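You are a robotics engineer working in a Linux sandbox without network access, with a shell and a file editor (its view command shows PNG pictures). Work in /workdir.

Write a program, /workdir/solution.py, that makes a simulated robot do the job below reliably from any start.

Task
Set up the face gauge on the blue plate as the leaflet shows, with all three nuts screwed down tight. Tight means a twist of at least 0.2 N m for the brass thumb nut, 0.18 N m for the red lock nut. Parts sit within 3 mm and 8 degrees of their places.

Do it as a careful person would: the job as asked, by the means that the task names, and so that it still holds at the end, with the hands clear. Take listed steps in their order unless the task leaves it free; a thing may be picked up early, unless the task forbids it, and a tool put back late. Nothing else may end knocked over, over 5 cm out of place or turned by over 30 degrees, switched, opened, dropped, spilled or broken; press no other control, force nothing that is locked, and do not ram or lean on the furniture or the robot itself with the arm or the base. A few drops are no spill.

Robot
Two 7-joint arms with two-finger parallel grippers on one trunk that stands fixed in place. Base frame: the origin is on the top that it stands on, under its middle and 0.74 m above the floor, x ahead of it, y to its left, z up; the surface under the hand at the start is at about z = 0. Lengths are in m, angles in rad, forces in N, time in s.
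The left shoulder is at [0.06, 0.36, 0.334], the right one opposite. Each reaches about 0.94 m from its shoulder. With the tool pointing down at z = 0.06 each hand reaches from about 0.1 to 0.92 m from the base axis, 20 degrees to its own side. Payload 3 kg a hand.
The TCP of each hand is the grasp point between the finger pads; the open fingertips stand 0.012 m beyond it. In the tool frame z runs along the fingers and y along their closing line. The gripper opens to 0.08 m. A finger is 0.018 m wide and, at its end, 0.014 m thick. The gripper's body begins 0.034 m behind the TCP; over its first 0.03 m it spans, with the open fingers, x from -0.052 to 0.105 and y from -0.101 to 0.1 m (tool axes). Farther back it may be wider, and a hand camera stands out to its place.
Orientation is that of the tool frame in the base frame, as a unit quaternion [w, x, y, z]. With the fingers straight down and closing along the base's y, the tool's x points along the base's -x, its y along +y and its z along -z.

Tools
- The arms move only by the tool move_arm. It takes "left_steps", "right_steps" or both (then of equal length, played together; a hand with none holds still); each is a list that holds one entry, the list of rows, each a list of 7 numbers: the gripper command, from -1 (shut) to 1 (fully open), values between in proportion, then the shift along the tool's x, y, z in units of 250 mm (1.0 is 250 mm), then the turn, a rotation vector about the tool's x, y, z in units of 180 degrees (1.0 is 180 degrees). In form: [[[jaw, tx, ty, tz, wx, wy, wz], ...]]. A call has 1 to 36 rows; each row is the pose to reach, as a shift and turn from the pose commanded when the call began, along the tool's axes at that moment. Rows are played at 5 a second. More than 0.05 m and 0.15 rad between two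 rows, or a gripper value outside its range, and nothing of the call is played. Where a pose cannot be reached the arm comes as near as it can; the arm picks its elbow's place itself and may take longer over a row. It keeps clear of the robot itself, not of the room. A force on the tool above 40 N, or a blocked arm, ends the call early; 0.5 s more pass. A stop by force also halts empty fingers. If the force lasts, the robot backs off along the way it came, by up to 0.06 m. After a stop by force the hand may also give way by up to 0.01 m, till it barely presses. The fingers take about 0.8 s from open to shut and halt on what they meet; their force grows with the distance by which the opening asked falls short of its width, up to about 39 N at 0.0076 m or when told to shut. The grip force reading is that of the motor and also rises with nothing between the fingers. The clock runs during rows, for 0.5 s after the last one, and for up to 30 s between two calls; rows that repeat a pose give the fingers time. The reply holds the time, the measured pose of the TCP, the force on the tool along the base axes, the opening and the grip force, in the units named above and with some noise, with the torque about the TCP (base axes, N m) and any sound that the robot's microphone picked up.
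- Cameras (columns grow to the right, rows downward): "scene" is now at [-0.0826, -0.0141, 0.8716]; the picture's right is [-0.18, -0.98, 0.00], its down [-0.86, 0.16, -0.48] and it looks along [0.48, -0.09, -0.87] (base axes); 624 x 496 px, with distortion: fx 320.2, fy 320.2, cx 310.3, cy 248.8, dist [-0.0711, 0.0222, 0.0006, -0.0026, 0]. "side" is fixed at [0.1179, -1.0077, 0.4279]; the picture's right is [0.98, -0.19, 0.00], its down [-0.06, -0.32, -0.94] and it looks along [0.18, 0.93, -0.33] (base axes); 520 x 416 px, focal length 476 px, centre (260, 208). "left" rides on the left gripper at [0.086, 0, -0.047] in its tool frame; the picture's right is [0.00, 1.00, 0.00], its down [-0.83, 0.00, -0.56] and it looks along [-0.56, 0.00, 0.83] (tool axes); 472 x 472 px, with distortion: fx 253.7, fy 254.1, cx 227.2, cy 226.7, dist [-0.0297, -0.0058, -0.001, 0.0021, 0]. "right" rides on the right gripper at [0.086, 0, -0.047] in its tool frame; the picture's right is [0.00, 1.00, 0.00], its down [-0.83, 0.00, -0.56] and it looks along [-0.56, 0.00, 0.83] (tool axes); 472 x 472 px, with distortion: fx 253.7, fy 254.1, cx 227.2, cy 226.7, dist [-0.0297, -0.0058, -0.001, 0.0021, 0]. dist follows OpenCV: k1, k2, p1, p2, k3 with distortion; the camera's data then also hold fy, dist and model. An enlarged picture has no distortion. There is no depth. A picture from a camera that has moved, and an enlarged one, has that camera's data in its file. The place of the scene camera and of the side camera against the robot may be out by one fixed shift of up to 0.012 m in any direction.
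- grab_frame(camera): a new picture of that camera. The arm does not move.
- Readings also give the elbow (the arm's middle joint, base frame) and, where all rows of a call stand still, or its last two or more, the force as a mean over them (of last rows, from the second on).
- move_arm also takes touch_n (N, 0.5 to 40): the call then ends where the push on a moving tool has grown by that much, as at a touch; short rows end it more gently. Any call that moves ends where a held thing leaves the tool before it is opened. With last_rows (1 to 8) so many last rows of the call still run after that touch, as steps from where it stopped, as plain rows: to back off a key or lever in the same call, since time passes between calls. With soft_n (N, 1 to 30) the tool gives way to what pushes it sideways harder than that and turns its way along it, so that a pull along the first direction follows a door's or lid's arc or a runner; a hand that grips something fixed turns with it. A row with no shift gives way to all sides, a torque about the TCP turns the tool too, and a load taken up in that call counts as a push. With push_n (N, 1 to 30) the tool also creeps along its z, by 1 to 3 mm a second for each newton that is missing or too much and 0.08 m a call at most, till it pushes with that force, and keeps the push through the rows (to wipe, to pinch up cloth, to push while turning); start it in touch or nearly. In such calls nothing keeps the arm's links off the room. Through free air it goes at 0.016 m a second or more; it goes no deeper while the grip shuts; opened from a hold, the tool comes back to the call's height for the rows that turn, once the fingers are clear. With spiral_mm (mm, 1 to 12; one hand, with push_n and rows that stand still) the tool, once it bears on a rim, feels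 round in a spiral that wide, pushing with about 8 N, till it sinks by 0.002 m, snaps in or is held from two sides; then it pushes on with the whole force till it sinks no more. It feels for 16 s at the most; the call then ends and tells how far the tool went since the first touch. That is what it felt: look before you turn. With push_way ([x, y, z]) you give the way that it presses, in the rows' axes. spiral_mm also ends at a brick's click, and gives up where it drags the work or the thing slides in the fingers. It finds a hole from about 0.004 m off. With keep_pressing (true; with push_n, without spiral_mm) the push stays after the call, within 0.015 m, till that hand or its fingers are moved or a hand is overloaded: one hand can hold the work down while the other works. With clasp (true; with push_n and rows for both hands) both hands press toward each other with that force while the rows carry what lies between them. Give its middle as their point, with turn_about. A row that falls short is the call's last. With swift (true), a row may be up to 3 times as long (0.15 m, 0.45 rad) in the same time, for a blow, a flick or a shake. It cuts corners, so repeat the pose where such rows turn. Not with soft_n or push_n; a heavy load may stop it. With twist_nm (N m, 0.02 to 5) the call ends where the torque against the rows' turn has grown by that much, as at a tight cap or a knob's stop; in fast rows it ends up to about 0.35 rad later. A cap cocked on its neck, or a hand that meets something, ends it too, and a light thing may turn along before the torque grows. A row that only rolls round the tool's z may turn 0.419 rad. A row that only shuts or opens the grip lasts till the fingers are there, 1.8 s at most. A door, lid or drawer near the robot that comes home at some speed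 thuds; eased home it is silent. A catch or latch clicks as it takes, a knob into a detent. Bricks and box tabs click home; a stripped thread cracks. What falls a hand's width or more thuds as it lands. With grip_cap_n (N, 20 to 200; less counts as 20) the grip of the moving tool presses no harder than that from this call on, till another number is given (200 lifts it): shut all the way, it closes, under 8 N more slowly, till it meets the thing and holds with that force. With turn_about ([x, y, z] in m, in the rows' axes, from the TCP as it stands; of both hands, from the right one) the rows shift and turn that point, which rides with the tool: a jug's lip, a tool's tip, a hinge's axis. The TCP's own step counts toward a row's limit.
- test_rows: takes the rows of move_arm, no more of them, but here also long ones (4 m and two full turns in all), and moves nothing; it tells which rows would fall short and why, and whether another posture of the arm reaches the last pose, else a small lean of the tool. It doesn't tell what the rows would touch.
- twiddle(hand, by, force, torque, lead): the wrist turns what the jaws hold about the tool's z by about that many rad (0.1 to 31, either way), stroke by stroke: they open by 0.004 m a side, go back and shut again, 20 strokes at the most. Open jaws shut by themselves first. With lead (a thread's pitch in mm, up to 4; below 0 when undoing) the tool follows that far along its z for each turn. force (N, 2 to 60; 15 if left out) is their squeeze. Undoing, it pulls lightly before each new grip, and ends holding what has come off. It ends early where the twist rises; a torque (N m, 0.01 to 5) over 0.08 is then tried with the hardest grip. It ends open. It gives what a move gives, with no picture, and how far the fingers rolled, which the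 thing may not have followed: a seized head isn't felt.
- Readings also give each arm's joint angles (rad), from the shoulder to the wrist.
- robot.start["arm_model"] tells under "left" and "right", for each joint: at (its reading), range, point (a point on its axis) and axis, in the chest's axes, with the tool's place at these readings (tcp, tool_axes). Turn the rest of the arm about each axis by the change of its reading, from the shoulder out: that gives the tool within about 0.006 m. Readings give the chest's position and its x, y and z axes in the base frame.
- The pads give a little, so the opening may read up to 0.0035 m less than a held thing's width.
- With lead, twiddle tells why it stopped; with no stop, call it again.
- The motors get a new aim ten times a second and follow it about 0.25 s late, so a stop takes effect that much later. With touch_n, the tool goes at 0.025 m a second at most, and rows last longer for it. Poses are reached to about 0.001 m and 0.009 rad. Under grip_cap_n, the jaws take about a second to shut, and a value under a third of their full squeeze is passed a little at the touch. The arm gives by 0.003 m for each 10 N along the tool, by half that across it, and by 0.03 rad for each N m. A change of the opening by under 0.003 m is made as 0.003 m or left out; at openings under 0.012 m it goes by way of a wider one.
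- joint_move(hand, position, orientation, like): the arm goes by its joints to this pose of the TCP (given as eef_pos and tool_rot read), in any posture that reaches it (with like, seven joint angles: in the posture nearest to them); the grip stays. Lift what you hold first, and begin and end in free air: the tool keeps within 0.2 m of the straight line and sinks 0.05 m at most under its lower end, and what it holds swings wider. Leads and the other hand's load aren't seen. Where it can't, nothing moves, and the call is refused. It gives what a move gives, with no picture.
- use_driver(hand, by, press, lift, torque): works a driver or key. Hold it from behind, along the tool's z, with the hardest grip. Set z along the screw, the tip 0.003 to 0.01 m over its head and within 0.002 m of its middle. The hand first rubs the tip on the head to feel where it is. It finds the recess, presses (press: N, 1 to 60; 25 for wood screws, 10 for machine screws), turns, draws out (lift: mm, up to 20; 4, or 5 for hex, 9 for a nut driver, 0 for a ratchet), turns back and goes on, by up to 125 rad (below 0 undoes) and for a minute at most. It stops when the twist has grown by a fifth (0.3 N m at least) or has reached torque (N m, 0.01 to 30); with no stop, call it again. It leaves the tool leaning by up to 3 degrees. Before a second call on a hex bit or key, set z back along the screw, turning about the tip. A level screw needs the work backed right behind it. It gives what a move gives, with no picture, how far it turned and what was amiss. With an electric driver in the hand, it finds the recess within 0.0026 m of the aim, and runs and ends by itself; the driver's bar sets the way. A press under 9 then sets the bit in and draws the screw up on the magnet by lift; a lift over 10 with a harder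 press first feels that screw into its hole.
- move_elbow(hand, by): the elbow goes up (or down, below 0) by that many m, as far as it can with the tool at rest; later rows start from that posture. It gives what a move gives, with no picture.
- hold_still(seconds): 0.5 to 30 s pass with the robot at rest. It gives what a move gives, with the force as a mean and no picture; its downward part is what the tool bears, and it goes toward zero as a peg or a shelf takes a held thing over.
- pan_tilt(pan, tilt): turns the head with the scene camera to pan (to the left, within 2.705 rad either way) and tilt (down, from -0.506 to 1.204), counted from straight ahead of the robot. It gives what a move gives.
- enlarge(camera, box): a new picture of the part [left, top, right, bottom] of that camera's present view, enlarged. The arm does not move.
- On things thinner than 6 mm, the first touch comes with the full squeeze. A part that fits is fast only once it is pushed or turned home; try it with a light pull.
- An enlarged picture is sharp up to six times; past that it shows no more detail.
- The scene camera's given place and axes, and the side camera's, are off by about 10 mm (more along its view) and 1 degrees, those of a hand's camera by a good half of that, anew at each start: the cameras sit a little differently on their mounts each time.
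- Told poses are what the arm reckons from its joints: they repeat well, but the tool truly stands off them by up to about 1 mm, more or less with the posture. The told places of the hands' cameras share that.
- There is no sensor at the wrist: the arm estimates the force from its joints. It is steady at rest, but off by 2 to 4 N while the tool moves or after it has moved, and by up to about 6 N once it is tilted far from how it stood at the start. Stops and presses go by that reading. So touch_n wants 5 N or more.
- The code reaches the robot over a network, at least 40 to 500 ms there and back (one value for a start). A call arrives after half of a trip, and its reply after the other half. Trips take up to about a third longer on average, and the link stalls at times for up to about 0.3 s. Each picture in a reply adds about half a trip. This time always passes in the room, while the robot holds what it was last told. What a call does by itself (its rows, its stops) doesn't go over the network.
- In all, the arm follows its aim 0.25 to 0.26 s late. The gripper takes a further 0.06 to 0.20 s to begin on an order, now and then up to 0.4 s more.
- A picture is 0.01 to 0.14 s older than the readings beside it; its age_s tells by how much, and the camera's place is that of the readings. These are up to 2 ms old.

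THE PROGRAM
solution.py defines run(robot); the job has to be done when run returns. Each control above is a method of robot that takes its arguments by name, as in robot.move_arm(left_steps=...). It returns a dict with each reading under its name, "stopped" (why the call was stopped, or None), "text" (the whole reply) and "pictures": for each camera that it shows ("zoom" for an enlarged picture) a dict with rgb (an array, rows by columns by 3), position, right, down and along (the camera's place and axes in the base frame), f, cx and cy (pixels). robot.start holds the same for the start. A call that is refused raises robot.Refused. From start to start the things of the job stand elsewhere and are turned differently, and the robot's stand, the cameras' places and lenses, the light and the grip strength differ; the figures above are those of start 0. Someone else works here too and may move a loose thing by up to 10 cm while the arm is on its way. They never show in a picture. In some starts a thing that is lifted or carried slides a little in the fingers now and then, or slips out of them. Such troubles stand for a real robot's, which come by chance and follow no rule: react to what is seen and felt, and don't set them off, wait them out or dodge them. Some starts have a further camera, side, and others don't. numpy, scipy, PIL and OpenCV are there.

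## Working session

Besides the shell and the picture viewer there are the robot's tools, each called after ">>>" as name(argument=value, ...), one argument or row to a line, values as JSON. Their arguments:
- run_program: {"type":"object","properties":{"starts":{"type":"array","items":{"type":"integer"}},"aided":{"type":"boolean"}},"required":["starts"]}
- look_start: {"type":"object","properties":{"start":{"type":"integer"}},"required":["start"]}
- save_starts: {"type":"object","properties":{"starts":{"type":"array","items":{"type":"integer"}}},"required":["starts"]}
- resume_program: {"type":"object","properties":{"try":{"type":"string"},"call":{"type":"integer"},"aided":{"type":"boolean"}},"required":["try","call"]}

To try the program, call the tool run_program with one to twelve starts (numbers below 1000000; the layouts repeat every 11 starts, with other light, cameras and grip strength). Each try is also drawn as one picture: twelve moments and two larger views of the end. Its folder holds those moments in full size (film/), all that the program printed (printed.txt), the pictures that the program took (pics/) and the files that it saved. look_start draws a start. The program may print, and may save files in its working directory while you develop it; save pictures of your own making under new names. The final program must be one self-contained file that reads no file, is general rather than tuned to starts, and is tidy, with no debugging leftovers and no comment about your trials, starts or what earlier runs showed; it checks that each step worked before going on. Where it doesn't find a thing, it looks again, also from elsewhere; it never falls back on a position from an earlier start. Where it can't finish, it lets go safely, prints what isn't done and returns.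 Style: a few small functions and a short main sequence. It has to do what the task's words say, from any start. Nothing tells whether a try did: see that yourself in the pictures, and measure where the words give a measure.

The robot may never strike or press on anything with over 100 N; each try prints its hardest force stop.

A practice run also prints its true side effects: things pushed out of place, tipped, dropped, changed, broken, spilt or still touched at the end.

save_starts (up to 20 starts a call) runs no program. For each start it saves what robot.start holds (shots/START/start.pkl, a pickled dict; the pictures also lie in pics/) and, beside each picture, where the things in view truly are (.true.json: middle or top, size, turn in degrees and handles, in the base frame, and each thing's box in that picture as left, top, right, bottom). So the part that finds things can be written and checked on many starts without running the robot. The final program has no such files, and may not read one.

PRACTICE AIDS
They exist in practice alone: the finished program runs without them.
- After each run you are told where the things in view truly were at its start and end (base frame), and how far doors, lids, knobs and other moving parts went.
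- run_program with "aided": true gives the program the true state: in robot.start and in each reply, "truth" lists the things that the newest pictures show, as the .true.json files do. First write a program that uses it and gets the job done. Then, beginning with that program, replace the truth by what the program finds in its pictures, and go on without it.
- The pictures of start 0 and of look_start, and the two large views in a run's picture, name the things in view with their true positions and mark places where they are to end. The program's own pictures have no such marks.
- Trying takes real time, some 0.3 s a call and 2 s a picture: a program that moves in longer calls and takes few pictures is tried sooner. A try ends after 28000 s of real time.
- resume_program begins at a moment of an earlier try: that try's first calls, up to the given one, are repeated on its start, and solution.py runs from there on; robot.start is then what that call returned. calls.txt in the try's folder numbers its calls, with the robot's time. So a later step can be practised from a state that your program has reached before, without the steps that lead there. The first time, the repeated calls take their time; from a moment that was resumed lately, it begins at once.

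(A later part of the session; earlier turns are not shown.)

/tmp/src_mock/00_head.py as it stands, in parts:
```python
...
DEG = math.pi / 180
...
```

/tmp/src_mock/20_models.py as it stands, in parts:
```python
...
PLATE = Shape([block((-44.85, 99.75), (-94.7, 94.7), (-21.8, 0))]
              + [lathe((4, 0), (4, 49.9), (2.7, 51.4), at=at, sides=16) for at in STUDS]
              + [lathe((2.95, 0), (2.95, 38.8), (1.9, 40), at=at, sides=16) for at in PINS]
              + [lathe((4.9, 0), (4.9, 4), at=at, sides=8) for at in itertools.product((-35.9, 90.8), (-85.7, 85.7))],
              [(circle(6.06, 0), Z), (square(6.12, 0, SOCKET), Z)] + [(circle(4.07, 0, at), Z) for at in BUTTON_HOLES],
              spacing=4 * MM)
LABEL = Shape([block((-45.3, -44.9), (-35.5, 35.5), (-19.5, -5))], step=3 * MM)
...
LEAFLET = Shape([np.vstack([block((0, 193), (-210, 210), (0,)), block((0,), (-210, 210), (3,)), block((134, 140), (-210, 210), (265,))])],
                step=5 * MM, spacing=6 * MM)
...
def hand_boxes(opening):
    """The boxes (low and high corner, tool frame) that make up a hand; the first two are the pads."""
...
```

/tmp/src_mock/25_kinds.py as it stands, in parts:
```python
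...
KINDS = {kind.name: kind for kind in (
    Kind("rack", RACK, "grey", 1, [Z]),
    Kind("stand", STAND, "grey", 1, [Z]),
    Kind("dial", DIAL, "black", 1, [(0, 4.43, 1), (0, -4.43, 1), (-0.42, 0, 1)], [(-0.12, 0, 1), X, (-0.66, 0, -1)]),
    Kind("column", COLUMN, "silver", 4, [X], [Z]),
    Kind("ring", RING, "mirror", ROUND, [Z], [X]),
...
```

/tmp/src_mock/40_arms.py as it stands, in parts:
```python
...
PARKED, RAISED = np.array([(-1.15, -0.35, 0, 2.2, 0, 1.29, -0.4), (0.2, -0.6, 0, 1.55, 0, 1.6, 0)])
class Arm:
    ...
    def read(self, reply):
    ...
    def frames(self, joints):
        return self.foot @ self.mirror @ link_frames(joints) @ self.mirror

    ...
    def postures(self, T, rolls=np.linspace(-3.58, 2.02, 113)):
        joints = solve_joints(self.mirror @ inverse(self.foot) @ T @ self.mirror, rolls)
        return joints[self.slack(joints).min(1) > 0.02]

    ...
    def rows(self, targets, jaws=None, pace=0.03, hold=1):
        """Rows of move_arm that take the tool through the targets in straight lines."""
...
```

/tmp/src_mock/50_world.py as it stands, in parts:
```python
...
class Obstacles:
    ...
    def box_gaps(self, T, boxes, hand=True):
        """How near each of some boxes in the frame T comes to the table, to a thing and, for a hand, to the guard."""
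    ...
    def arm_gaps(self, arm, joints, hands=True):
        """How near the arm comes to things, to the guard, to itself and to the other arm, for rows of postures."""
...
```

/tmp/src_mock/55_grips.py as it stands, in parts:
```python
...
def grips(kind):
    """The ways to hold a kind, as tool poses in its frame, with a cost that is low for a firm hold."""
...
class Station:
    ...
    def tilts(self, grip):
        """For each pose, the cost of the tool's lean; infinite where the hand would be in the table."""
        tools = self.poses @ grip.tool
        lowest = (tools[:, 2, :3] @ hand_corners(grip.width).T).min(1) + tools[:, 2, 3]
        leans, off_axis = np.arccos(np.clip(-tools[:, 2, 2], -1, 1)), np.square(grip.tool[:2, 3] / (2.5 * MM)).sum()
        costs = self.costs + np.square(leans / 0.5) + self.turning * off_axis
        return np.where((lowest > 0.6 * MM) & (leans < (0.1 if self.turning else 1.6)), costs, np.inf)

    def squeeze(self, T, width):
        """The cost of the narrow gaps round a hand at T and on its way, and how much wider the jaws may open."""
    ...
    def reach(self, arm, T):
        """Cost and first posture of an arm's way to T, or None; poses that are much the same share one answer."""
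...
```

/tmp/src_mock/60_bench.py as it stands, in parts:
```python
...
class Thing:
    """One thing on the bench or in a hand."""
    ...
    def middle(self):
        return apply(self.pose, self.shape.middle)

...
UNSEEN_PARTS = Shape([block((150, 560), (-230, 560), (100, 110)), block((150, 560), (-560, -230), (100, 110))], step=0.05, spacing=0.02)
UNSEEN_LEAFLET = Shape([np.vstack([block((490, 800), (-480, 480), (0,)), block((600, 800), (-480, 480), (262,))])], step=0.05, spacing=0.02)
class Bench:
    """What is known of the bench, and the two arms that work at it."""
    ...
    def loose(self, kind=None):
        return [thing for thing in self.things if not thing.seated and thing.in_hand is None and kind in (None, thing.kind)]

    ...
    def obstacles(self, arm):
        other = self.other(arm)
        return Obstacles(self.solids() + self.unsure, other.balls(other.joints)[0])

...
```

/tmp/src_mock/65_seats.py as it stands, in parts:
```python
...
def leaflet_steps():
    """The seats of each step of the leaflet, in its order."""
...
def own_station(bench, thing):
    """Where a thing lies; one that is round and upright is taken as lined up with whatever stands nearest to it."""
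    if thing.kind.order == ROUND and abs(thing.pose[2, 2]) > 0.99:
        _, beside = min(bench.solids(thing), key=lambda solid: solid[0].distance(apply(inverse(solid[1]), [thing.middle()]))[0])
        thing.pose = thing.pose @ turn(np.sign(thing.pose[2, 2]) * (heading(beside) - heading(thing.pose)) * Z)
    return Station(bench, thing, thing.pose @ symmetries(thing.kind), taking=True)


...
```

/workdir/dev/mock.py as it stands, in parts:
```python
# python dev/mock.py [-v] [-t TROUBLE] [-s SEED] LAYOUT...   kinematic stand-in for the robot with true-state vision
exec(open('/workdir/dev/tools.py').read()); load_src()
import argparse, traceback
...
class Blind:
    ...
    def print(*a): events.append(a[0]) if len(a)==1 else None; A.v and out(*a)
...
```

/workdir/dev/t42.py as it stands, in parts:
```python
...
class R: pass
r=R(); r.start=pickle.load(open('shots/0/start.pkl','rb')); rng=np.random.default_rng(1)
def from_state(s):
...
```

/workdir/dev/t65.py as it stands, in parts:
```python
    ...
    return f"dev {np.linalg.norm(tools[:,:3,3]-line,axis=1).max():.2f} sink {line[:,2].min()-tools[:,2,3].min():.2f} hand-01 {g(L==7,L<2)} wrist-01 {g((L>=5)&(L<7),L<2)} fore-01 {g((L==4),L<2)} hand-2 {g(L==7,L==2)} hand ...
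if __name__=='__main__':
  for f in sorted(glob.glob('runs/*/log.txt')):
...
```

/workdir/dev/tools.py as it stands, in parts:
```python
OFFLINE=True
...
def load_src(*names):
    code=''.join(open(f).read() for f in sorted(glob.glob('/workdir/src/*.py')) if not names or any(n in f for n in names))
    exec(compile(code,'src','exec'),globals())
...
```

>>> run_program(
  starts=[223,224,220,228],
  aided=true,
)

```text
start 223: the program ran to its end; ended at 957 s after 377 calls; force stops 0; side effects: none; picture: runs/026_start223/film.png
truly, at the start (base frame, m): rest button middle [0.128, 0.251, 0.012], turned -125.0 degrees; rest button middle [0.175, 0.032, 0.006], turned 90.0 degrees; rest button middle [0.398, -0.041, 0.012], turned -115.0 degrees; centring pilot middle [0.147, 0.086, 0.012], turned 90.0 degrees; green-banded ring middle [0.181, -0.348, 0.008], turned -165.0 degrees; riser sleeve middle [0.118, 0.119, 0.014], turned 168.0 degrees; strap clamp middle [0.231, -0.138, 0.006], turned 116.0 degrees; riser sleeve middle [0.14, -0.061, 0.014], turned 137.0 degrees; strap clamp middle [0.106, 0.021, 0.006], turned 146.0 degrees; square column middle [0.259, 0.277, 0.056], turned -84.0 degrees; dial gauge middle [0.344, 0.018, 0.042], turned 131.0 degrees; brass thumb nut middle [0.343, -0.113, 0.008], turned -173.0 degrees; brass thumb nut middle [0.194, -0.221, 0.008], turned 96.0 degrees; red lock nut middle [0.068, -0.187, 0.008], turned -3.0 degrees; leaflet middle [0.556, -0.109, 0.133], turned -97.0 degrees; dial stand middle [0.375, 0.24, 0.025], turned -90.0 degrees
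truly, at the end (base frame, m): rest button middle [0.235, 0.057, 0.022], turned 116.0 degrees; rest button middle [0.265, 0.04, 0.022], turned -144.0 degrees; centring pilot middle [0.245, 0.04, 0.032], turned -36.0 degrees; green-banded ring middle [0.181, -0.348, 0.008], turned -165.0 degrees; riser sleeve middle [0.118, 0.119, 0.014], turned 168.0 degrees; strap clamp middle [0.231, -0.138, 0.006], turned 116.0 degrees; riser sleeve middle [0.14, -0.061, 0.014], turned 137.0 degrees; strap clamp middle [0.106, 0.021, 0.006], turned 146.0 degrees; square column middle [0.259, 0.277, 0.056], turned -84.0 degrees; dial gauge middle [0.344, 0.018, 0.042], turned 131.0 degrees; brass thumb nut middle [0.343, -0.113, 0.008], turned -173.0 degrees; brass thumb nut middle [0.194, -0.221, 0.008], turned 96.0 degrees; red lock nut middle [0.068, -0.187, 0.008], turned -3.0 degrees
ring: there is no way to take the ring
ring: there is no way to take the ring
ring: there is no way to take the ring
ring: there is no way to take the ring
ring: there is no way to take the ring
ring: there is no way to take the ring
ring: there is no way to take the ring
ring: there is no way to take the ring
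ring: there is no way to take the ring
ring: there is no way to take the ring
ring: there is no way to take the ring
ring: there is no way to take the ring
ring: there is no way to take the ring
ring: there is no way to take the ring
ring: there is no way to take the ring
ring: there is no way to take the ring
ring: there is no way to take the ring
ring: there is no way to take the ring
ring: there is no way to take the ring
ring: there is no way to take the ring

start 224: the program ran to its end; ended at 1433 s after 613 calls; force stops 0; side effects: none; picture: runs/026_start224/film.png
truly, at the start (base frame, m): rest button middle [0.2, 0.225, 0.012], turned -22.0 degrees; rest button middle [0.34, 0.109, 0.006], turned 180.0 degrees; rest button middle [0.224, -0.027, 0.012], turned 124.0 degrees; centring pilot middle [0.464, 0.08, 0.025], turned 108.0 degrees; green-banded ring middle [0.291, -0.201, 0.008], turned 55.0 degrees; riser sleeve middle [0.184, -0.266, 0.014], turned 94.0 degrees; strap clamp middle [0.383, -0.187, 0.006], turned -71.0 degrees; riser sleeve middle [0.266, -0.114, 0.014], turned 135.0 degrees; strap clamp middle [0.227, -0.319, 0.006], turned 92.0 degrees; square column middle [0.331, 0.202, 0.056], turned -92.0 degrees; dial gauge middle [0.469, -0.098, 0.015], turned 162.0 degrees; brass thumb nut middle [0.17, -0.024, 0.008], turned -26.0 degrees; brass thumb nut middle [0.073, -0.143, 0.008], turned 78.0 degrees; red lock nut middle [0.186, -0.087, 0.008], turned 54.0 degrees; leaflet middle [0.62, -0.124, 0.133], turned -89.0 degrees; dial stand middle [0.425, 0.19, 0.025], turned -90.0 degrees
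truly, at the end (base frame, m): rest button middle [0.285, 0.007, 0.022], turned 99.0 degrees; rest button middle [0.315, -0.01, 0.022], turned 166.0 degrees; centring pilot middle [0.295, -0.01, 0.032], turned 78.0 degrees; green-banded ring middle [0.295, -0.01, 0.042], turned 66.0 degrees; riser sleeve middle [0.295, -0.06, 0.036], turned 152.0 degrees; strap clamp middle [0.295, 0.039, 0.055], turned 90.0 degrees; riser sleeve middle [0.295, 0.04, 0.036], turned 150.0 degrees; strap clamp middle [0.295, -0.059, 0.055], turned -90.0 degrees; square column middle [0.372, -0.01, 0.056], turned -92.0 degrees; dial gauge middle [0.345, -0.009, 0.096], turned -92.0 degrees; brass thumb nut middle [0.295, 0.04, 0.068], turned -13.0 degrees; brass thumb nut middle [0.295, -0.06, 0.068], turned 118.0 degrees; red lock nut middle [0.372, -0.01, 0.102], turned 103.0 degrees
button: the other hand cannot come to the part

start 220: the program ran to its end; ended at 1978 s after 854 calls; force stops 0; side effects: none; picture: runs/026_start220/film.png
truly, at the start (base frame, m): rest button middle [0.146, 0.073, 0.012], turned 83.0 degrees; rest button middle [0.204, -0.111, 0.012], turned -16.0 degrees; rest button middle [0.353, 0.063, 0.006], turned 91.0 degrees; centring pilot middle [0.308, 0.01, 0.019], turned 44.0 degrees; green-banded ring middle [0.447, -0.401, 0.008], turned -4.0 degrees; riser sleeve middle [0.29, -0.276, 0.014], turned -121.0 degrees; strap clamp middle [0.138, -0.066, 0.006], turned -81.0 degrees; riser sleeve middle [0.382, -0.468, 0.014], turned -30.0 degrees; strap clamp middle [0.474, -0.173, 0.006], turned -56.0 degrees; square column middle [0.307, 0.102, 0.056], turned -91.0 degrees; dial gauge middle [0.462, -0.019, 0.015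], turned -128.0 degrees; brass thumb nut middle [0.321, -0.401, 0.008], turned 93.0 degrees; brass thumb nut middle [0.175, -0.157, 0.008], turned 173.0 degrees; red lock nut middle [0.416, -0.318, 0.008], turned -51.0 degrees; leaflet middle [0.628, -0.205, 0.133], turned -90.0 degrees; dial stand middle [0.425, 0.09, 0.025], turned -90.0 degrees
truly, at the end (base frame, m): rest button middle [0.285, -0.093, 0.022], turned -127.0 degrees; rest button middle [0.315, -0.11, 0.022], turned 10.0 degrees; centring pilot middle [0.295, -0.11, 0.032], turned -32.0 degrees; green-banded ring middle [0.295, -0.11, 0.042], turned 73.0 degrees; riser sleeve middle [0.295, -0.06, 0.036], turned -106.0 degrees; strap clamp middle [0.294, -0.061, 0.055], turned 90.0 degrees; riser sleeve middle [0.295, -0.16, 0.036], turned 59.0 degrees; strap clamp middle [0.295, -0.158, 0.055], turned -90.0 degrees; square column middle [0.458, 0.27, 0.051], turned 90.0 degrees; dial gauge middle [0.462, -0.019, 0.015], turned -128.0 degrees; brass thumb nut middle [0.295, -0.16, 0.068], turned 9.0 degrees; brass thumb nut middle [0.295, -0.06, 0.068], turned -147.0 degrees; red lock nut middle [0.416, -0.318, 0.008], turned -51.0 degrees
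button: the button is not in the fingers
column: the column is not in the fingers
column: the right arm found no way
column: the right arm found no way
column: the right arm found no way
column: the column is not in the fingers
column: the left arm found no way
column: the right arm found no way
column: the left arm found no way
column: the left arm found no way
column: the left arm found no way
column: the column is not in the fingers
column: the left arm found no way
column: the left arm found no way
column: the right arm found no way
column: the right arm found no way
column: the right arm found no way
column: the right arm found no way
column: the column is not where it was seen
column: the column is not in the fingers
column: the left arm found no way
column: the left arm found no way

start 228: the program ran to its end; ended at 1449 s after 597 calls; force stops 0; side effects: none; picture: runs/026_start228/film.png
truly, at the start (base frame, m): rest button middle [0.142, -0.058, 0.012], turned -39.0 degrees; rest button middle [0.164, 0.028, 0.012], turned -24.0 degrees; rest button middle [0.448, 0.073, 0.012], turned 107.0 degrees; centring pilot middle [0.407, 0.051, 0.025], turned 67.0 degrees; green-banded ring middle [0.457, -0.031, 0.008], turned -117.0 degrees; riser sleeve middle [0.181, -0.013, 0.014], turned -68.0 degrees; strap clamp middle [0.192, -0.13, 0.006], turned -27.0 degrees; riser sleeve middle [0.331, -0.207, 0.014], turned 22.0 degrees; strap clamp middle [0.245, -0.233, 0.006], turned -117.0 degrees; square column middle [0.315, 0.17, 0.056], turned -101.0 degrees; dial gauge middle [0.095, 0.05, 0.015], turned 77.0 degrees; brass thumb nut middle [0.356, -0.253, 0.008], turned -167.0 degrees; brass thumb nut middle [0.349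, -0.337, 0.008], turned -149.0 degrees; red lock nut middle [0.419, -0.208, 0.008], turned -27.0 degrees; leaflet middle [0.625, -0.203, 0.133], turned -87.0 degrees; dial stand middle [0.425, 0.14, 0.025], turned -90.0 degrees
truly, at the end (base frame, m): rest button middle [0.314, -0.06, 0.022], turned -26.0 degrees; rest button middle [0.285, -0.043, 0.022], turned -85.0 degrees; rest button middle [0.285, -0.077, 0.022], turned -28.0 degrees; centring pilot middle [0.295, -0.06, 0.032], turned 52.0 degrees; green-banded ring middle [0.295, -0.06, 0.042], turned -132.0 degrees; riser sleeve middle [0.295, -0.01, 0.036], turned -71.0 degrees; strap clamp middle [0.295, -0.01, 0.055], turned 89.0 degrees; riser sleeve middle [0.295, -0.11, 0.036], turned 20.0 degrees; strap clamp middle [0.295, -0.109, 0.055], turned -91.0 degrees; square column middle [0.372, -0.06, 0.056], turned -90.0 degrees; dial gauge middle [0.345, -0.06, 0.096], turned -90.0 degrees; brass thumb nut middle [0.295, -0.01, 0.068], turned -170.0 degrees; brass thumb nut middle [0.295, -0.11, 0.068], turned -32.0 degrees; red lock nut middle [0.371, -0.06, 0.102], turned -33.0 degrees
clamp: the fingers did not close on the clamp
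```

```bash
cd /workdir; cat /tmp/mock_a.txt | cut -c1-900; grep -v "] check \|] found " runs/026_start223/log.txt | cut -c1-200 | sed -n '1,200p' | awk '/STATE pilot/{f=1} f' | head -40
```

```text
L1 s1 OK 145 s [2, 7, 18, 7, 10, 6, 5, 6, 6, 18, 14, 12, 3, 14, 17] {'move': 197, 'joint': 91, 'head': 1} 
    ['button: the button is not in the fingers'] 
    ['slip button [0.377 0.136 0.012] [0. 0. 1.] *1', 'short left [0.295 0.04  0.093] *2', 'laid clamp [0.25  0.42  0.006] 0.2 *1', 'short left [0.25  0.42  0.064] *1', 'HAND HIT left [0.257 0.407 0.055] -13.8 *1', 'short left [0.257 0.407 0.055] *1', 'HAND HIT left [0.261 0.407 0.054] -6.4 *1']
Traceback (most recent call last):
  File "/workdir/dev/mock.py", line 150, in <module>
    print(f'L{n} s{A.s}',result,round(time.process_time()-t0),'s',times,dict(M.calls),'\n   ',squash(events),'\n   ',hits[:25],flush=True)
                                                                                              ~~~~~~^^^^^^^^
  File "/workdir/dev/mock.py", line 148, in <lambda>
    squash=lambda L:[f'{k}*{len(g)}' if len(g)>1 else g[0] for k,g in ((k,list(g)) for k,g in itertools.groupby(L,key=lambda x:x[:14]))]
                                                                      ^^^^^^^^^^^^^^^^^^^^^^^^^^^^^^^^^^^^^^^^^^^^^^^^^^^^^^^^^^^^^^^^^
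  File "/workdir/dev/mock.py", line 148, in <genexpr>
    squash=lambda L:[f'{k}*{len(g)}' if len(g)>1 else g[0] for k,g in ((k,list(g)) for k,g in itertools.groupby(L,key=lambda x:x[:14]))]
                                                                          ~~~~^^^
  File "/workdir/dev/mock.py", line 148, in <lambda>
    squash=lambda L:[f'{k}*{len(g)}' if len(g)>1 else g[0] for k,g in ((k,list(g)) for k,g in itertools.groupby(L,key=lambda x:x[:14]))]
                                                                                                                               ~^^^^^
TypeError: 'Lost' object is not subscriptable
[ 608|133] STATE pilot 237
[ 618|142] direct None
[ 620|143] relay None
[ 633|144] inspect 40 ring [0.76, 0.76, 0.3, 0.3, 0.75] [0.9, -0.7, 0.0] [0.0, 0.0, 1.0]
[ 642|153] direct None
[ 644|154] relay None
[ 654|164] TROUBLE there is no way to take the ring
[ 687|174] direct None
[ 689|176] relay None
[ 699|186] TROUBLE there is no way to take the ring
[ 729|196] direct None
[ 731|198] relay None
[ 741|208] TROUBLE there is no way to take the ring
[ 772|217] direct None
[ 773|219] relay None
[ 783|228] TROUBLE there is no way to take the ring
[ 812|238] direct None
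[ 814|240] relay None
[ 825|251] TROUBLE there is no way to take the ring
[ 854|260] direct None
[ 856|261] relay None
[ 865|271] TROUBLE there is no way to take the ring
[ 893|279] direct None
[ 895|281] relay None
[ 903|289] TROUBLE there is no way to take the ring
[ 930|299] direct None
[ 931|300] relay None
[ 941|310] TROUBLE there is no way to take the ring
[ 971|320] direct None
[ 973|321] relay None
[ 983|331] TROUBLE there is no way to take the ring
[1016|342] direct None
[1017|344] relay None
[1027|353] TROUBLE there is no way to take the ring
[1059|365] direct None
[1061|367] relay None
[1071|377] TROUBLE there is no way to take the ring
[1102|387] direct None
[1103|388] relay None
[1113|398] TROUBLE there is no way to take the ring
```

```bash
cd /workdir && grep -v "] check \|] found " runs/026_start220/log.txt | cut -c1-220 | tac | awk '{print} /STATE brass/{exit}' | tac | head -120
```

```text
[1512|210] STATE brass nut 551
[1513|211] direct 1.6948
[1513|211] hold column [0.3079, 0.1014, 0.0557] right tcp [-0.0, 0.0, 55.5] z [0.0, 0.0, -1.0] x [-1.0, 0.0, -0.0] w 20 c 1.0 0.637 0.008
[1519|213] inspect 76 column [0.71, 0.73, 0.27, 0.76, 0.72] [-0.1, 0.1, 2.0] [-0.02, 0.0, 1.0]
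[1527|214] in None [-0.25, 0.5, -0.48, -0.16, -0.3, -0.3]
[1529|214] closed right 19.9 of 19.6 42.5 [0.5, -0.2, -0.5]
[1530|214] TROUBLE the column is not in the fingers
[1540|218] direct 1.2448
[1540|218] hold column [0.1501, 0.0416, 0.0507] right tcp [-0.0, 0.0, 55.5] z [0.0, 0.0, -1.0] x [-1.0, 0.0, -0.0] w 20 c 1.0 0.1946 0.008
[1548|218] inspect 78 column [0.03, 0.65, 0.39, 0.65, 0.69] [32.7, -1.9, -0.0] [-0.0, -0.0, 1.0]
[1548|219] direct 1.1162
[1548|219] hold column [0.1827, 0.0397, 0.0507] right tcp [-0.0, 0.0, 55.5] z [0.0, 0.0, -1.0] x [-1.0, 0.0, -0.0] w 20 c 1.0 0.0788 0.008
[1553|220] inspect 79 column [0.73, 0.67, 0.68, 0.68, 0.72] [-0.4, 0.2, -0.0] [0.0, -0.0, 1.0]
[1560|220] in None [-0.21, 0.61, 0.37, -0.07, 0.27, -0.03]
[1561|220] closed right 19.9 of 19.6 43.3 [-0.8, 0.0, 0.0]
[1565|220] deliver 0.0461 tcp [0.1, -0.6, 55.9] z [0.0, 0.0, -1.0] x [-1.0, 0.0, -0.0] w 20 c 0.0
[1565|220] right no route [0.826, 0.038, 0.354, 2.627, -0.021, 0.482, -2.129] [0.6666, -0.125, 0.0104, 2.7175, 0.0079, 0.5525, -2.4693]
[1565|220] TROUBLE the right arm found no way
[1565|220] deliver 1.6027 tcp [0.1, -0.6, 55.9] z [0.0, 0.0, -1.0] x [-1.0, 0.0, -0.0] w 20 c 0.0
[1565|220] right no route [0.826, 0.038, 0.354, 2.627, -0.021, 0.482, -2.129] [0.5224, -0.128, 0.1585, 2.7212, 0.0468, 0.5438, -0.9291]
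[1565|220] TROUBLE the right arm found no way
[1565|220] deliver 3.363 tcp [0.1, -0.6, 55.9] z [0.0, 0.0, -1.0] x [-1.0, 0.0, -0.0] w 20 c 0.0
[1565|221] right no route [0.826, 0.038, 0.354, 2.627, -0.021, 0.482, -2.129] [0.6192, -0.1295, 0.0581, 2.725, 0.0092, 0.5411, 0.6709]
[1565|221] TROUBLE the right arm found no way
[1569|221] in hand 80 column 0.7697 1 [-0.85, -0.02, 0.14, -0.37, -0.27, 0.08]
[1581|222] TROUBLE the column is not in the fingers
[1586|223] direct 7.2756
[1586|223] hold column [0.2792, 0.468, 0.0098] left tcp [-8.1, 0.0, 31.5] z [0.71, 0.0, -0.71] x [-0.7, 0.0, -0.7] w 20 c 0.8 2.6759 0.008
[1601|225] inspect 82 column [0.72, 0.72, 0.52, 0.72, 0.71] [-0.7, -0.3, -0.0] [1.0, -0.0, 0.0]
[1605|225] in None [0.34, 0.36, 0.08, -0.11, -0.01, -0.21]
[1607|225] closed left 19.9 of 19.6 42.7 [-1.3, 0.9, -2.3]
[1611|225] deliver 3.2465 tcp [8.2, 0.3, 32.0] z [-0.71, -0.0, -0.71] x [0.7, -0.0, -0.7] w 20 c 0.0
[1611|225] left no route [-0.663, 0.07, -0.014, 2.751, 0.396, 1.077, 0.171] [0.5259, 0.6539, 0.3208, 1.6976, 0.3672, 1.3908, -2.4809]
[1611|225] TROUBLE the left arm found no way
[1612|225] deliver None tcp [8.2, 0.3, 32.0] z [-0.71, -0.0, -0.71] x [0.7, -0.0, -0.7] w 20 c 0.0
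[1615|225] in hand 83 column 0.6678 1 [0.72, -0.12, -1.02, 0.02, 4.85, -0.12]
[1616|226] hand over tcp [9.6, 0.2, 31.1] z [-0.76, -0.0, -0.65] x [0.6, -0.0, -0.8] w 20 c 0.0 tcp [-7.2, 0.0, 56.5] z [0.5, 0.0, -0.87] x [-0.9, 0.0, -0.5] w 20 c 1.1
[1641|233] in hand 84 column 0.6206 1 [0.19, 0.01, -0.48, -0.2, 0.64, 0.22]
[1652|233] offered 85 0.5185 [0.56, 0.37, 0.64, -0.03, 0.04, -0.11]
[1664|233] in None [-0.11, 0.05, 0.41, -0.36, 0.0, 0.18]
[1665|233] closed right 19.6 of 19.6 43.1 [0.4, -1.0, -0.7]
[1676|234] deliver 5.9032 tcp [-7.4, -0.0, 56.7] z [0.5, -0.01, -0.87] x [-0.9, -0.0, -0.5] w 20 c 0.0
[1676|235] right no route [0.878, -0.264, -0.073, 2.646, 0.768, 0.785, -0.279] [0.3084, 0.0987, 0.2472, 2.389, 0.2784, 1.117, -2.7604]
[1676|235] TROUBLE the right arm found no way
[1680|235] in hand 86 column 0.7465 1 [1.31, 0.03, 0.11, 0.22, 5.38, 0.12]
[1699|236] lowered False [-0.08, -0.14, -0.32] [1.2, -0.5, -0.7]
[1704|238] direct 8.3999
[1704|238] hold column [0.46, 0.27, 0.0098] left tcp [-8.1, 0.0, 50.5] z [0.71, 0.0, -0.71] x [-0.7, 0.0, -0.7] w 20 c 1.0 3.0155 0.008
[1719|239] inspect 87 column [0.78, 0.78, 0.78, 0.31, 0.77] [-0.2, 0.1, -0.0] [1.0, 0.0, 0.0]
[1726|239] in None [-0.33, 0.29, 0.27, 0.01, -0.01, -0.11]
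[1727|239] closed left 19.9 of 19.6 42.5 [-0.1, -0.1, -0.1]
[1731|240] deliver 4.3073 tcp [-8.5, -0.2, 50.2] z [0.71, 0.0, -0.71] x [-0.7, -0.0, -0.7] w 20 c 0.0
[1731|240] left no route [0.77, 0.307, -0.267, 2.41, -0.724, 1.0, -0.499] [0.5558, 0.62, 0.2833, 1.6919, 0.3935, 1.4297, -2.4809]
[1731|240] TROUBLE the left arm found no way
[1733|240] deliver 6.3908 tcp [-8.5, -0.2, 50.2] z [0.71, 0.0, -0.71] x [-0.7, -0.0, -0.7] w 20 c 0.0
[1733|240] left no route [0.77, 0.3, -0.267, 2.41, -0.721, 1.007, -0.501] [0.7859, 0.7737, 0.4372, 1.4419, -0.5483, 1.7702, -3.3693]
[1733|240] TROUBLE the left arm found no way
[1733|241] deliver 8.1445 tcp [-8.5, -0.2, 50.2] z [0.71, 0.0, -0.71] x [-0.7, -0.0, -0.7] w 20 c 0.0
[1733|241] left no route [0.77, 0.3, -0.267, 2.41, -0.721, 1.007, -0.501] [-0.2846, 0.695, 1.1094, 2.5287, -0.1487, -0.2254, -0.8621]
[1733|241] TROUBLE the left arm found no way
[1736|241] in hand 88 column 0.81 1 [-0.3, -0.13, 0.28, -0.13, -0.19, -0.04]
[1739|242] TROUBLE the column is not in the fingers
[1748|246] direct None
[1754|252] relay (np.float64(8.261286235358432), 'tcp [0.0, -0.0, 55.5] z [-0.0, 0.0, -1.0] x [1.0, -0.0, -0.0] w 20 c 1.0')
[1754|252] hold column [0.465, 0.3009, 0.0098] right tcp [-7.5, 0.0, 29.0] z [1.0, 0.0, 0.0] x [0.0, 0.0, -1.0] w 20 c 0.7 0.52 0.008
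[1769|253] inspect 90 column [0.68, 0.68, 0.51, 0.45, 0.68] [0.3, -0.2, -0.1] [1.0, -0.0, -0.0]
[1777|253] in None [0.5, 0.3, 0.18, -0.1, 0.11, -0.08]
[1778|253] closed right 19.9 of 19.6 42.8 [1.0, 0.7, -0.3]
[1781|253] deliver None tcp [7.8, -0.6, 29.2] z [-1.0, 0.0, -0.0] x [0.0, -0.0, -1.0] w 20 c 0.0
[1783|253] in hand 91 column 0.5939 1 [-0.31, 0.78, 0.41, 0.02, -0.2, 0.16]
[1784|254] hand over tcp [8.1, 0.1, 29.0] z [-1.0, 0.0, -0.0] x [0.0, 0.0, -1.0] w 20 c 0.0 tcp [-0.0, 0.0, 55.5] z [0.0, 0.0, -1.0] x [-1.0, 0.0, -0.0] w 20 c 1.0
[1806|260] in hand 92 column 0.7331 1 [0.44, 0.16, -0.44, 0.16, 0.38, -0.27]
[1817|261] offered 93 0.738 [0.5, 0.58, 0.12, -0.23, -0.09, -0.02]
[1826|261] in None [0.42, -0.26, -0.11, 0.15, 0.08, 0.06]
[1828|261] closed left 19.9 of 19.6 42.9 [-1.3, -0.5, -2.3]
[1838|261] deliver 6.0863 tcp [0.5, -0.0, 55.4] z [-0.0, 0.0, -1.0] x [-1.0, -0.0, 0.0] w 20 c 0.0
[1838|261] left no route [0.864, -0.326, 0.087, 2.724, 0.377, 0.585, -0.145] [0.8772, 0.2839, 0.1086, 2.1632, -0.0519, 0.6984, -0.5496]
[1838|261] TROUBLE the left arm found no way
[1838|261] deliver 7.6313 tcp [0.5, -0.0, 55.4] z [-0.0, 0.0, -1.0] x [-1.0, -0.0, 0.0] w 20 c 0.0
[1838|261] left no route [0.864, -0.326, 0.087, 2.724, 0.377, 0.585, -0.145] [0.9225, 0.2827, 0.0611, 2.1631, -0.0252, 0.6988, 1.0004]
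[1838|261] TROUBLE the left arm found no way
[1841|261] in hand 94 column 0.7626 1 [-0.75, -0.0, 1.1, 0.07, 0.15, -0.07]
[1846|262] left jump short None [0.5, -0.4, -0.1, 0.1, 0.1, -0.0] [0.12, -0.04, 0.1, 2.7, 0.01, 0.49, -0.31] [0.29, -0.04, -0.07, 2.7, -0.01, 0.49, -0.3] []
[1854|262] lowered False [0.0, 0.05, -1.32] [0.6, 1.7, -1.6]
[1878|281] direct 8.595
[1878|281] hold column [0.46, 0.27, 0.0507] right tcp [-0.0, 0.0, 55.5] z [0.0, 0.0, -1.0] x [-1.0, 0.0, -0.0] w 20 c 1.0 0.3271 0.008
[1900|283] inspect 95 column [0.75, 0.75, 0.75, 0.75, 0.75] [-0.9, 0.1, -0.0] [-0.0, -0.0, 1.0]
[1907|283] in None [-0.09, 0.08, 0.63, -0.16, 0.24, -0.12]
[1909|283] closed right 19.9 of 19.6 43.1 [0.9, 0.0, 0.1]
[1912|283] deliver 7.5863 tcp [-0.2, 0.1, 56.1] z [0.0, -0.0, -1.0] x [-0.0, -1.0, 0.0] w 20 c 0.0
[1912|283] right no route [0.965, 0.82, 0.059, 1.3, -0.054, 1.023, -0.014] [-1.1473, 0.5866, 1.7167, 2.6563, -0.8694, 0.7965, -3.4184]
[1912|283] TROUBLE the right arm found no way
[1912|283] deliver None tcp [-0.2, 0.1, 56.1] z [0.0, -0.0, -1.0] x [-0.0, -1.0, 0.0] w 20 c 0.0
[1914|283] in hand 96 column 0.7704 1 [-0.29, 0.31, 0.36, 0.1, -0.25, 0.5]
[1917|283] in hand 97 column 0.7651 1 [0.07, 0.05, 0.01, -0.05, 0.03, 0.09]
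[1927|284] lowered False [-0.06, 0.01, -0.22] [0.9, 0.2, -1.9]
[1956|310] direct 10.1385
[1956|310] hold column [0.46, 0.33, 0.0507] right tcp [2.9, 0.0, 54.9] z [-0.39, 0.0, -0.92] x [-0.9, 0.0, 0.4] w 20 c 1.0 0.8057 0.008
[1978|311] inspect 98 column [0.7, 0.7, 0.7, 0.7, 0.7] [0.3, -0.1, -0.0] [-0.0, -0.0, 1.0]
[1987|311] in None [0.03, -0.26, 0.18, 0.21, 0.1, -0.11]
[1988|311] closed right 19.9 of 19.6 43.2 [1.0, -0.6, 0.6]
[1991|311] deliver 8.4249 tcp [3.1, -0.1, 55.1] z [-0.39, 0.0, -0.92] x [-0.9, 0.0, 0.4] w 20 c 0.0
[1991|311] right no route [0.817, 1.182, 0.328, 0.716, 0.103, 1.306, 1.445] [0.4067, 0.0336, 0.1814, 2.4725, 0.2609, 0.9915, 0.4093]
[1991|311] TROUBLE the right arm found no way
[1992|312] deliver 10.1072 tcp [3.1, -0.1, 55.1] z [-0.39, 0.0, -0.92] x [-0.9, 0.0, 0.4] w 20 c 0.0
[1992|312] right no route [0.817, 1.182, 0.328, 0.716, 0.103, 1.306, 1.445] [1.0024, 0.0114, -0.2214, 2.5074, -0.3457, 0.9468, -0.538]
[1992|312] TROUBLE the right arm found no way
[1993|313] deliver 12.1401 tcp [3.1, -0.1, 55.1] z [-0.39, 0.0, -0.92] x [-0.9, 0.0, 0.4] w 20 c 0.0
[1993|313] right no route [0.817, 1.182, 0.328, 0.716, 0.103, 1.306, 1.445] [0.5798, -0.157, 0.0995, 2.7956, 0.9655, 0.3981, 1.3709]
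[1993|313] TROUBLE the right arm found no way
[1997|313] in hand 99 column 0.7555 1 [0.01, -0.1, 0.24, 0.33, -0.29, 0.19]
[2008|313] lowered False [0.02, -0.89, -0.56] [0.7, 1.2, -1.6]
[2034|336] direct 10.9974
[2034|336] hold column [0.46, 0.27, 0.0483] left tcp [2.9, 0.0, 54.9] z [-0.39, 0.0, -0.92] x [-0.9, 0.0, 0.4] w 20 c 1.0 0.1141 0.008
[2061|337] inspect 100 column [0.08, 0.18, 0.17, 0.2, 0.38, 0.37] [-2.2, 0.1, -38.5] [1.0, -0.0, -0.0]
[2061|337] TROUBLE the column is not where it was seen
[2065|338] left jump short None [-0.3, -0.3, 0.1, -0.3, 0.1, -0.2] [-0.07, 0.05, 0.39, 2.32, -0.23, 1.19, -0.33] [0.18, 0.04, 0.15, 2.32, -0.21, 1.19, -0.35] []
[2071|342] direct None
[2106|377] relay (np.float64(11.246790456842282), 'tcp [0.0, -0.0, 55.5] z [-0.0, 0.0, -1.0] x [1.0, -0.0, -0.0] w 20 c 1.0')
[2106|377] hold column [0.4387, 0.2812, 0.0098] right tcp [-7.5, 0.0, 29.0] z [1.0, 0.0, 0.0] x [0.0, 0.0, -1.0] w 20 c 0.7 0.3811 0.008
```

```bash
cd /workdir && export OMP_NUM_THREADS=1; cat > dev/t68.py <<'E'
# from_state(RUNDIR, CALL) -> bench, seats
exec(open('/workdir/dev/tools.py').read()); load_src(); OFFLINE=False
class R: pass
def from_state(run,call):
    s=pickle.load(open(f'{run}/state_{call}.pkl','rb')); r=R(); r.start=pickle.load(open('shots/0/start.pkl','rb')); r.start.update(s['start'])
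    b=Bench(r); steps=leaflet_steps()
    del b.fixtures[UNSEEN_PARTS], b.fixtures[UNSEEN_LEAFLET]
    b.plate=s['plate']; b.fixtures[PLATE]=b.fixtures[LABEL]=[s['plate']]; b.fixtures[LEAFLET]=s['leaflet']
    for name,T,seated in s['things']:
        b.things.append(Thing(KINDS[name],T)); b.things[-1].seated=seated
    for step,ids in zip(steps,s['seats']):
        for seat,i in zip(step,ids): seat.thing=None if i is None else b.things[i]
    for a in b.arms: a.joints=PARKED.copy(); a.tool=a.frames(a.joints)[0,-1]
    return b,[s for st in steps for s in st]
def margins(b,th,bands=((0,5),(5,20),(20,27),(27,35),(35,50),(50,65),(65,91))):
    kind=th.kind; st=own_station(b,th); rows=[]
    for g in grips(kind):
        for i,t in enumerate(st.tilts(g)):
            if not np.isfinite(t): continue
            T=st.poses[i]@g.tool
            for a in b.arms:
                ob=st.obstacles[a]; hg=ob.box_gaps(T,hand_boxes(g.width+0.008))[2:].min()
                if hg<-0.02: continue
                J=a.postures(T)
                if len(J):
                    ag=ob.arm_gaps(a,J); k=ag.min(1).argmax(); rows.append((min(hg,ag[k].min()),a,round(math.acos(-T[2,2])/DEG),T,g,hg,ag[k],J[k]))
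    for a in b.arms:
        for lo,hi in bands:
            for r in sorted((r for r in rows if r[1] is a and lo<=r[2]<hi),key=lambda r:-r[0])[:1]:
                m,a,lean,T,g,hg,ag,J=r; print(round(m*1000),a.name,lean,T[:3,2].round(1),T[:3,0].round(1),'hand',round(hg*1000),(ag*1000).round(),J.round(2),'sq',round(st.squeeze(T,g.width)[0],1),st.reach(a,T) is not None,'gc',round(g.cost,1))
if __name__=='__main__':
    b,seats=from_state(sys.argv[1],int(sys.argv[2])); kind=KINDS[sys.argv[3].replace('_',' ')]
    print([a.foot[:3,3].round(4) for a in b.arms])
    for th in b.loose(kind): print(th.middle()); margins(b,th)
E
python dev/t68.py runs/026_start223 237 ring; python - <<'E'
import pickle
s=pickle.load(open('/workdir/shots/3/start.pkl','rb')); print(s['chest position'], s['arm_model']['right']['point'][0])
L=pickle.load(open('/workdir/dev/lay_3.pkl','rb')); print([(k,T[:3,3].round(4)) for k,T,*_ in L['things'] if k=='ring'])
E
sed -n '550,566p' runs/026_start220/calls.txt | cut -c1-250
```

```text
[array([0.06  , 0.3601, 0.001 ]), array([ 0.06  , -0.3599,  0.001 ])]
[ 0.17945208 -0.3469456   0.00762392]
-8 left 15 [-0.3  0.  -1. ] [ 1.   0.  -0.3] hand -8 [ 61.  18. 200. 459.  10.] [-2.51 -1.45 -2.02  1.27 -1.03  1.14 -1.43] sq inf True gc 6.9
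1 left 23 [-0.4  0.  -0.9] [ 0.9  0.  -0.4] hand 1 [ 79.  35. 201. 471.  19.] [-2.57 -1.62 -1.83  1.21 -1.11  1.25 -1.48] sq inf True gc 7.7
-9 left 45 [-0.4 -0.6 -0.7] [-0.4 -0.6  0.7] hand -9 [ 59.  51. 177. 431.   7.] [-2.56 -1.19 -2.34  1.83 -0.08 -0.04  1.97] sq inf True gc 5.7
-8 right 15 [-0.3  0.  -1. ] [ 1.   0.  -0.3] hand -8 [ 61.  20.  10. 881. 474.] [ 0.2   0.44 -0.31  2.79 -2.61 -0.21 -0.63] sq inf True gc 6.9
1 right 23 [-0.4  0.  -0.9] [ 0.9  0.  -0.4] hand 1 [ 69.  39.  19. 917. 482.] [-0.28  0.58  0.45  2.68  2.63 -0.37  0.67] sq inf False gc 7.7
-9 right 45 [-0.4 -0.6 -0.7] [-0.4 -0.6  0.7] hand -9 [ 59.  20.   7. 800. 343.] [-2.13 -0.29  2.74  3.01 -0.37  0.61 -0.08] sq inf True gc 5.7
[-0.0, -0.0, 0.3339] [0.06, -0.36, 0.0]
[('ring', array([ 0.1813, -0.3479, -0.    ]))]
550 1310.7 s hold_still
551 1311.0 s enlarge
552 1314.7 s joint_move
553 1316.1 s move_arm
554 1317.3 s hold_still
555 1317.5 s enlarge
556 1320.0 s test_rows
557 1323.0 s move_arm
558 1324.2 s move_arm
559 1325.4 s move_arm
560 1326.5 s move_arm
561 1327.9 s move_arm
562 1330.8 s move_arm
563 1332.3 s move_arm
564 1333.9 s move_arm
565 1335.0 s move_arm
566 1337.6 s joint_move
```

```bash
cd /workdir && head -c 2500 dev/exp9.py; echo ------; head -c 2500 dev/exp8.py; echo -----; cat runs/021_start227/log.txt runs/022_start227/log.txt | cut -c1-200 | head -70
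```

```text
def run(robot):
    bench = Bench(robot); out = []
    del bench.fixtures[UNSEEN_PARTS]; bench.fixtures[Shape([block((200, 560), (0, 400), (90, 100))], step=0.05, spacing=0.02)] = [np.eye(4)]
    for arm in bench.arms:
        arm.move(shift(z=max(0, 0.42 - arm.tool[2, 3])) @ arm.tool, pace=0.04)
    for arm in bench.arms: bench.park(arm); arm.set_jaws(0.03)
    def probe(tag, arm, A, B, picture=False):
        high = A.copy(); high[2, 3] = max(0.2, A[2, 3])
        found = bench.obstacles(arm).posture(arm, high)
        if not found or not travel(arm, bench.obstacles(arm), found[1]): log("skip", tag); return
        arm.move(A); arm.move(B, pace=0.015)
        o = bench.other(arm); o.read(arm.reply)
        out.append(dict(tag=tag, arm=arm.name, joints=arm.joints, other=o.joints, tool=arm.tool, text=brief(arm.reply))); log(tag, arm.tool[:3, 3], arm.joints, brief(arm.reply))
        pickle.dump(out, open("guard.pkl", "wb"))
        if picture: robot.grab_frame(camera="scene")
        arm.move(A); arm.move(high)
    for arm in bench.arms:
        s = arm.side
        for y, z, yaw in ((0.18, 0.04, 270), (0.18, 0.1, 300), (0.15, 0.04, 270), (0.12, 0.1, 270), (0.2, 0.1, 285)):
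            R = turn(s * yaw * DEG * Z) @ DOWN
            probe(("mast", y, z, yaw), arm, shift(0.2, -s * y, z) @ R, shift(-0.16, -s * y, z) @ R, y == 0.18 and z < 0.05)
        bench.park(arm)
    left, right = bench.arms
    for name, posture in (("parked", PARKED), ("raised", RAISED)):
        bench.park(left); bench.go(right, posture)
        for bearing, z in itertools.product((10, 42, 80), (0.035, 0.065, 0.1)):
            d = np.array([math.cos(bearing * DEG), math.sin(bearing * DEG), 0]); R = turn((bearing + 180) * DEG * Z) @ DOWN
            probe((name, bearing, z), left, pose(np.array([0.06, -0.36, z]) + 0.235 * d) @ R, pose(np.array([0.06, -0.36, z]) + 0.12 * d) @ R)
------

def run(robot):
    bench = Bench(robot); out = []
    for arm in bench.arms:
        arm.move(shift(z=max(0, 0.42 - arm.tool[2, 3])) @ arm.tool, pace=0.04)
    for arm in bench.arms: bench.park(arm)
    for arm in bench.arms:
        arm.set_jaws(0.06)
        for stage_yaw in (90, 270):
            S = shift(0.3, -0.17, 0.3) @ turn(stage_yaw * DEG * Z) @ DOWN
            found = bench.obstacles(arm).posture(arm, S)
            if not found or not travel(arm, bench.obstacles(arm), found[1]): log("skip", arm.name, stage_yaw); continue
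            for yaw, pitch in itertools.product(range(stage_yaw - 75, stage_yaw + 91, 15), (-30, -15, 0, 15, 30)):
                T = shift(-0.0256, -0.18, 0.008) @ turn(yaw * DEG * Z) @ turn(pitch * DEG * Y) @ DOWN @ shift(z=-0.0075)
                L = T @ shift(z=-0.08)
                poses = [pose(S[:3, 3], L[:3, :3])] + [pose(L[:3, 3] + s * np.array([0.3, 0, 0.06]), L[:3, :3]) for s in np.linspace(1, 0, 16)] + [T @ shift(z=-b) for b in (0.06, 0.04, 0.02, 0)]
                rows = [[0.5, *(s[:3] / 0.25).tolist(), *(s[3:] / math.pi).tolist()] for s in (change(np.eye(4), inverse(arm.tool) @ P) for P in poses)]
                try: text = robot.test_rows(**{arm.name + "_steps": [rows]})["text"]
                except robot.Refused as e: text = "refused " + str(e)
                out.append(dict(arm=arm.name, yaw=yaw, pitch=pitch, poses=poses, text=text, joints=arm.joints))
            pickle.dump(out, open("guard.pkl", "wb"))
        bench.park(arm)
-----
[  27|  2] ('mast', 0.18, 0.04, 270) [-0.0344, -0.1793, 0.0403] [0.569, 1.204, 1.194, 2.086, -1.405, 1.077, 0.972] ["left hand out of reach, approached as far as the arm can: row 16 (row 16: the arm w
[  34|  2] skip ('mast', 0.18, 0.1, 300)
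[  47|  3] ('mast', 0.15, 0.04, 270) [0.0115, -0.1515, 0.0404] [0.518, 0.97, 1.075, 2.211, -1.276, 0.859, 0.897] ["left hand out of reach, approached as far as the arm can: row 13 (row 13: the arm wou
[  65|  3] ('mast', 0.12, 0.1, 270) [0.0184, -0.1195, 0.0995] [0.375, 0.74, 1.201, 2.374, -1.082, 0.792, 0.81] ["left hand out of reach, approached as far as the arm can: row 13 (row 13: the arm would
[  70|  3] skip ('mast', 0.2, 0.1, 285)
[  93|  4] ('mast', 0.18, 0.04, 270) [-0.0394, 0.1814, 0.0414] [0.576, 1.213, 1.199, 2.08, -1.41, 1.08, 0.979] ["right hand out of reach, approached as far as the arm can: row 17 (row 17: the arm woul
[ 101|  4] skip ('mast', 0.18, 0.1, 300)
[ 114|  4] ('mast', 0.15, 0.04, 270) [0.0128, 0.1501, 0.0398] [0.517, 0.967, 1.072, 2.217, -1.278, 0.855, 0.894] ["right hand out of reach, approached as far as the arm can: row 14 (row 14: the arm wo
[ 122|  4] right jump short None [0.1, 0.1, 0.9, 0.1, -0.1, -0.0] [0.83, -0.05, 0.47, 2.15, 0.03, 1.03, -0.28] [0.67, -0.06, 0.63, 2.15, 0.04, 1.03, -0.29] []
[ 132|  4] ('mast', 0.12, 0.1, 270) [0.0123, 0.1208, 0.0992] [0.349, 0.846, 1.255, 2.353, -1.162, 0.892, 0.866] ["right hand out of reach, approached as far as the arm can: row 14 (row 14: the arm wou
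[ 137|  4] skip ('mast', 0.2, 0.1, 285)
[ 158|  5] ('parked', 10, 0.035) [0.2268, -0.3305, 0.0352] [0.73, 1.14, 0.813, 1.426, -0.915, 0.981, -1.192] ['left hand out of reach, approached as far as the arm can: row 5 (row 5: the arm would mee
[ 167|  5] ('parked', 10, 0.065) [0.2389, -0.3284, 0.0649] [0.7, 1.086, 0.831, 1.445, -0.878, 1.009, -1.22] ['left hand out of reach, approached as far as the arm can: row 4 (row 4: the arm would meet
[ 177|  5] ('parked', 10, 0.1) [0.2493, -0.3265, 0.1006] [0.501, 1.309, 1.234, 1.426, -1.246, 1.288, -1.133] ['left hand out of reach, approached as far as the arm can: row 4 (row 4: the arm would mee
[ 190|  5] ('parked', 42, 0.035) [0.1873, -0.2462, 0.035] [1.176, 0.689, 0.185, 1.916, -0.222, 0.555, -0.897] ['left hand out of reach, approached as far as the arm can: row 5 (row 5: the arm would me
[ 200|  5] ('parked', 42, 0.065) [0.1977, -0.2357, 0.0649] [1.152, 0.606, 0.19, 1.972, -0.197, 0.579, -0.935] ['left hand out of reach, approached as far as the arm can: row 4 (row 4: the arm would me
[ 209|  5] ('parked', 42, 0.1) [0.201, -0.233, 0.1008] [1.119, 0.527, 0.222, 1.99, -0.187, 0.641, -0.951] ['left hand out of reach, approached as far as the arm can: row 4 (row 4: the arm would meet t
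[ 224|  6] ('parked', 80, 0.035) [0.0868, -0.2062, 0.0355] [0.496, 1.038, 1.037, 2.03, -1.234, 0.904, 0.511] ["left hand out of reach, approached as far as the arm can: row 6 (row 6: the arm would mee
[ 232|  6] ('parked', 80, 0.065) [0.088, -0.2066, 0.0655] [0.459, 0.993, 1.094, 2.049, -1.18, 0.939, 0.489] ["left hand out of reach, approached as far as the arm can: row 6 (row 6: the arm would meet
[ 242|  6] ('parked', 80, 0.1) [0.0872, -0.2065, 0.0999] [0.415, 0.946, 1.164, 2.066, -1.115, 0.977, 0.459] ["left hand out of reach, approached as far as the arm can: row 6 (row 6: the arm would meet
[ 266|  7] ('raised', 10, 0.035) [0.2134, -0.3337, 0.0352] [0.942, 0.995, 0.517, 1.461, -0.585, 0.84, -1.307] ["left hand out of reach, approached as far as the arm can: row 6 (row 6: the arm would me
[ 276|  7] ('raised', 10, 0.065) [0.2135, -0.333, 0.065] [0.93, 0.937, 0.534, 1.485, -0.567, 0.876, -1.312] ["left hand out of reach, approached as far as the arm can: row 6 (row 6: the arm would meet
[ 285|  7] ('raised', 10, 0.1) [0.2198, -0.3328, 0.0999] [0.908, 0.878, 0.559, 1.494, -0.543, 0.925, -1.333] ['left hand out of reach, approached as far as the arm can: row 6 (row 6: the arm would mee
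[ 297|  7] ('raised', 42, 0.035) [0.1763, -0.2552, 0.0344] [1.201, 0.705, 0.183, 1.888, -0.22, 0.565, -0.883] ["left hand out of reach, approached as far as the arm can: row 6 (row 6: the arm would me
[ 305|  7] ('raised', 42, 0.065) [0.1766, -0.2545, 0.0653] [1.171, 0.641, 0.215, 1.909, -0.222, 0.614, -0.883] ["left hand out of reach, approached as far as the arm can: row 6 (row 6: the arm would m
[ 315|  7] ('raised', 42, 0.1) [0.1769, -0.2542, 0.0999] [1.169, 0.567, 0.222, 1.925, -0.19, 0.668, -0.902] ["left hand out of reach, approached as far as the arm can: row 6 (row 6: the arm would meet
[ 330|  7] ('raised', 80, 0.035) [0.0865, -0.2064, 0.035] [0.541, 0.979, 0.981, 2.033, -1.168, 0.846, 0.487] ['left hand out of reach, approached as far as the arm can: row 6 (row 6: the arm would mee
[ 342|  7] ('raised', 80, 0.065) [0.0903, -0.1914, 0.0651] [0.464, 0.906, 1.047, 2.11, -1.129, 0.859, 0.478] ['left hand out of reach, approached as far as the arm can: row 5 (row 5: the arm would mee
[ 352|  7] ('raised', 80, 0.1) [0.0912, -0.1823, 0.0997] [0.391, 0.834, 1.129, 2.161, -1.058, 0.885, 0.449] ['left hand out of reach, approached as far as the arm can: row 5 (row 5: the arm would meetcat: runs/021_start227/log.txt: No such file or directory
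```

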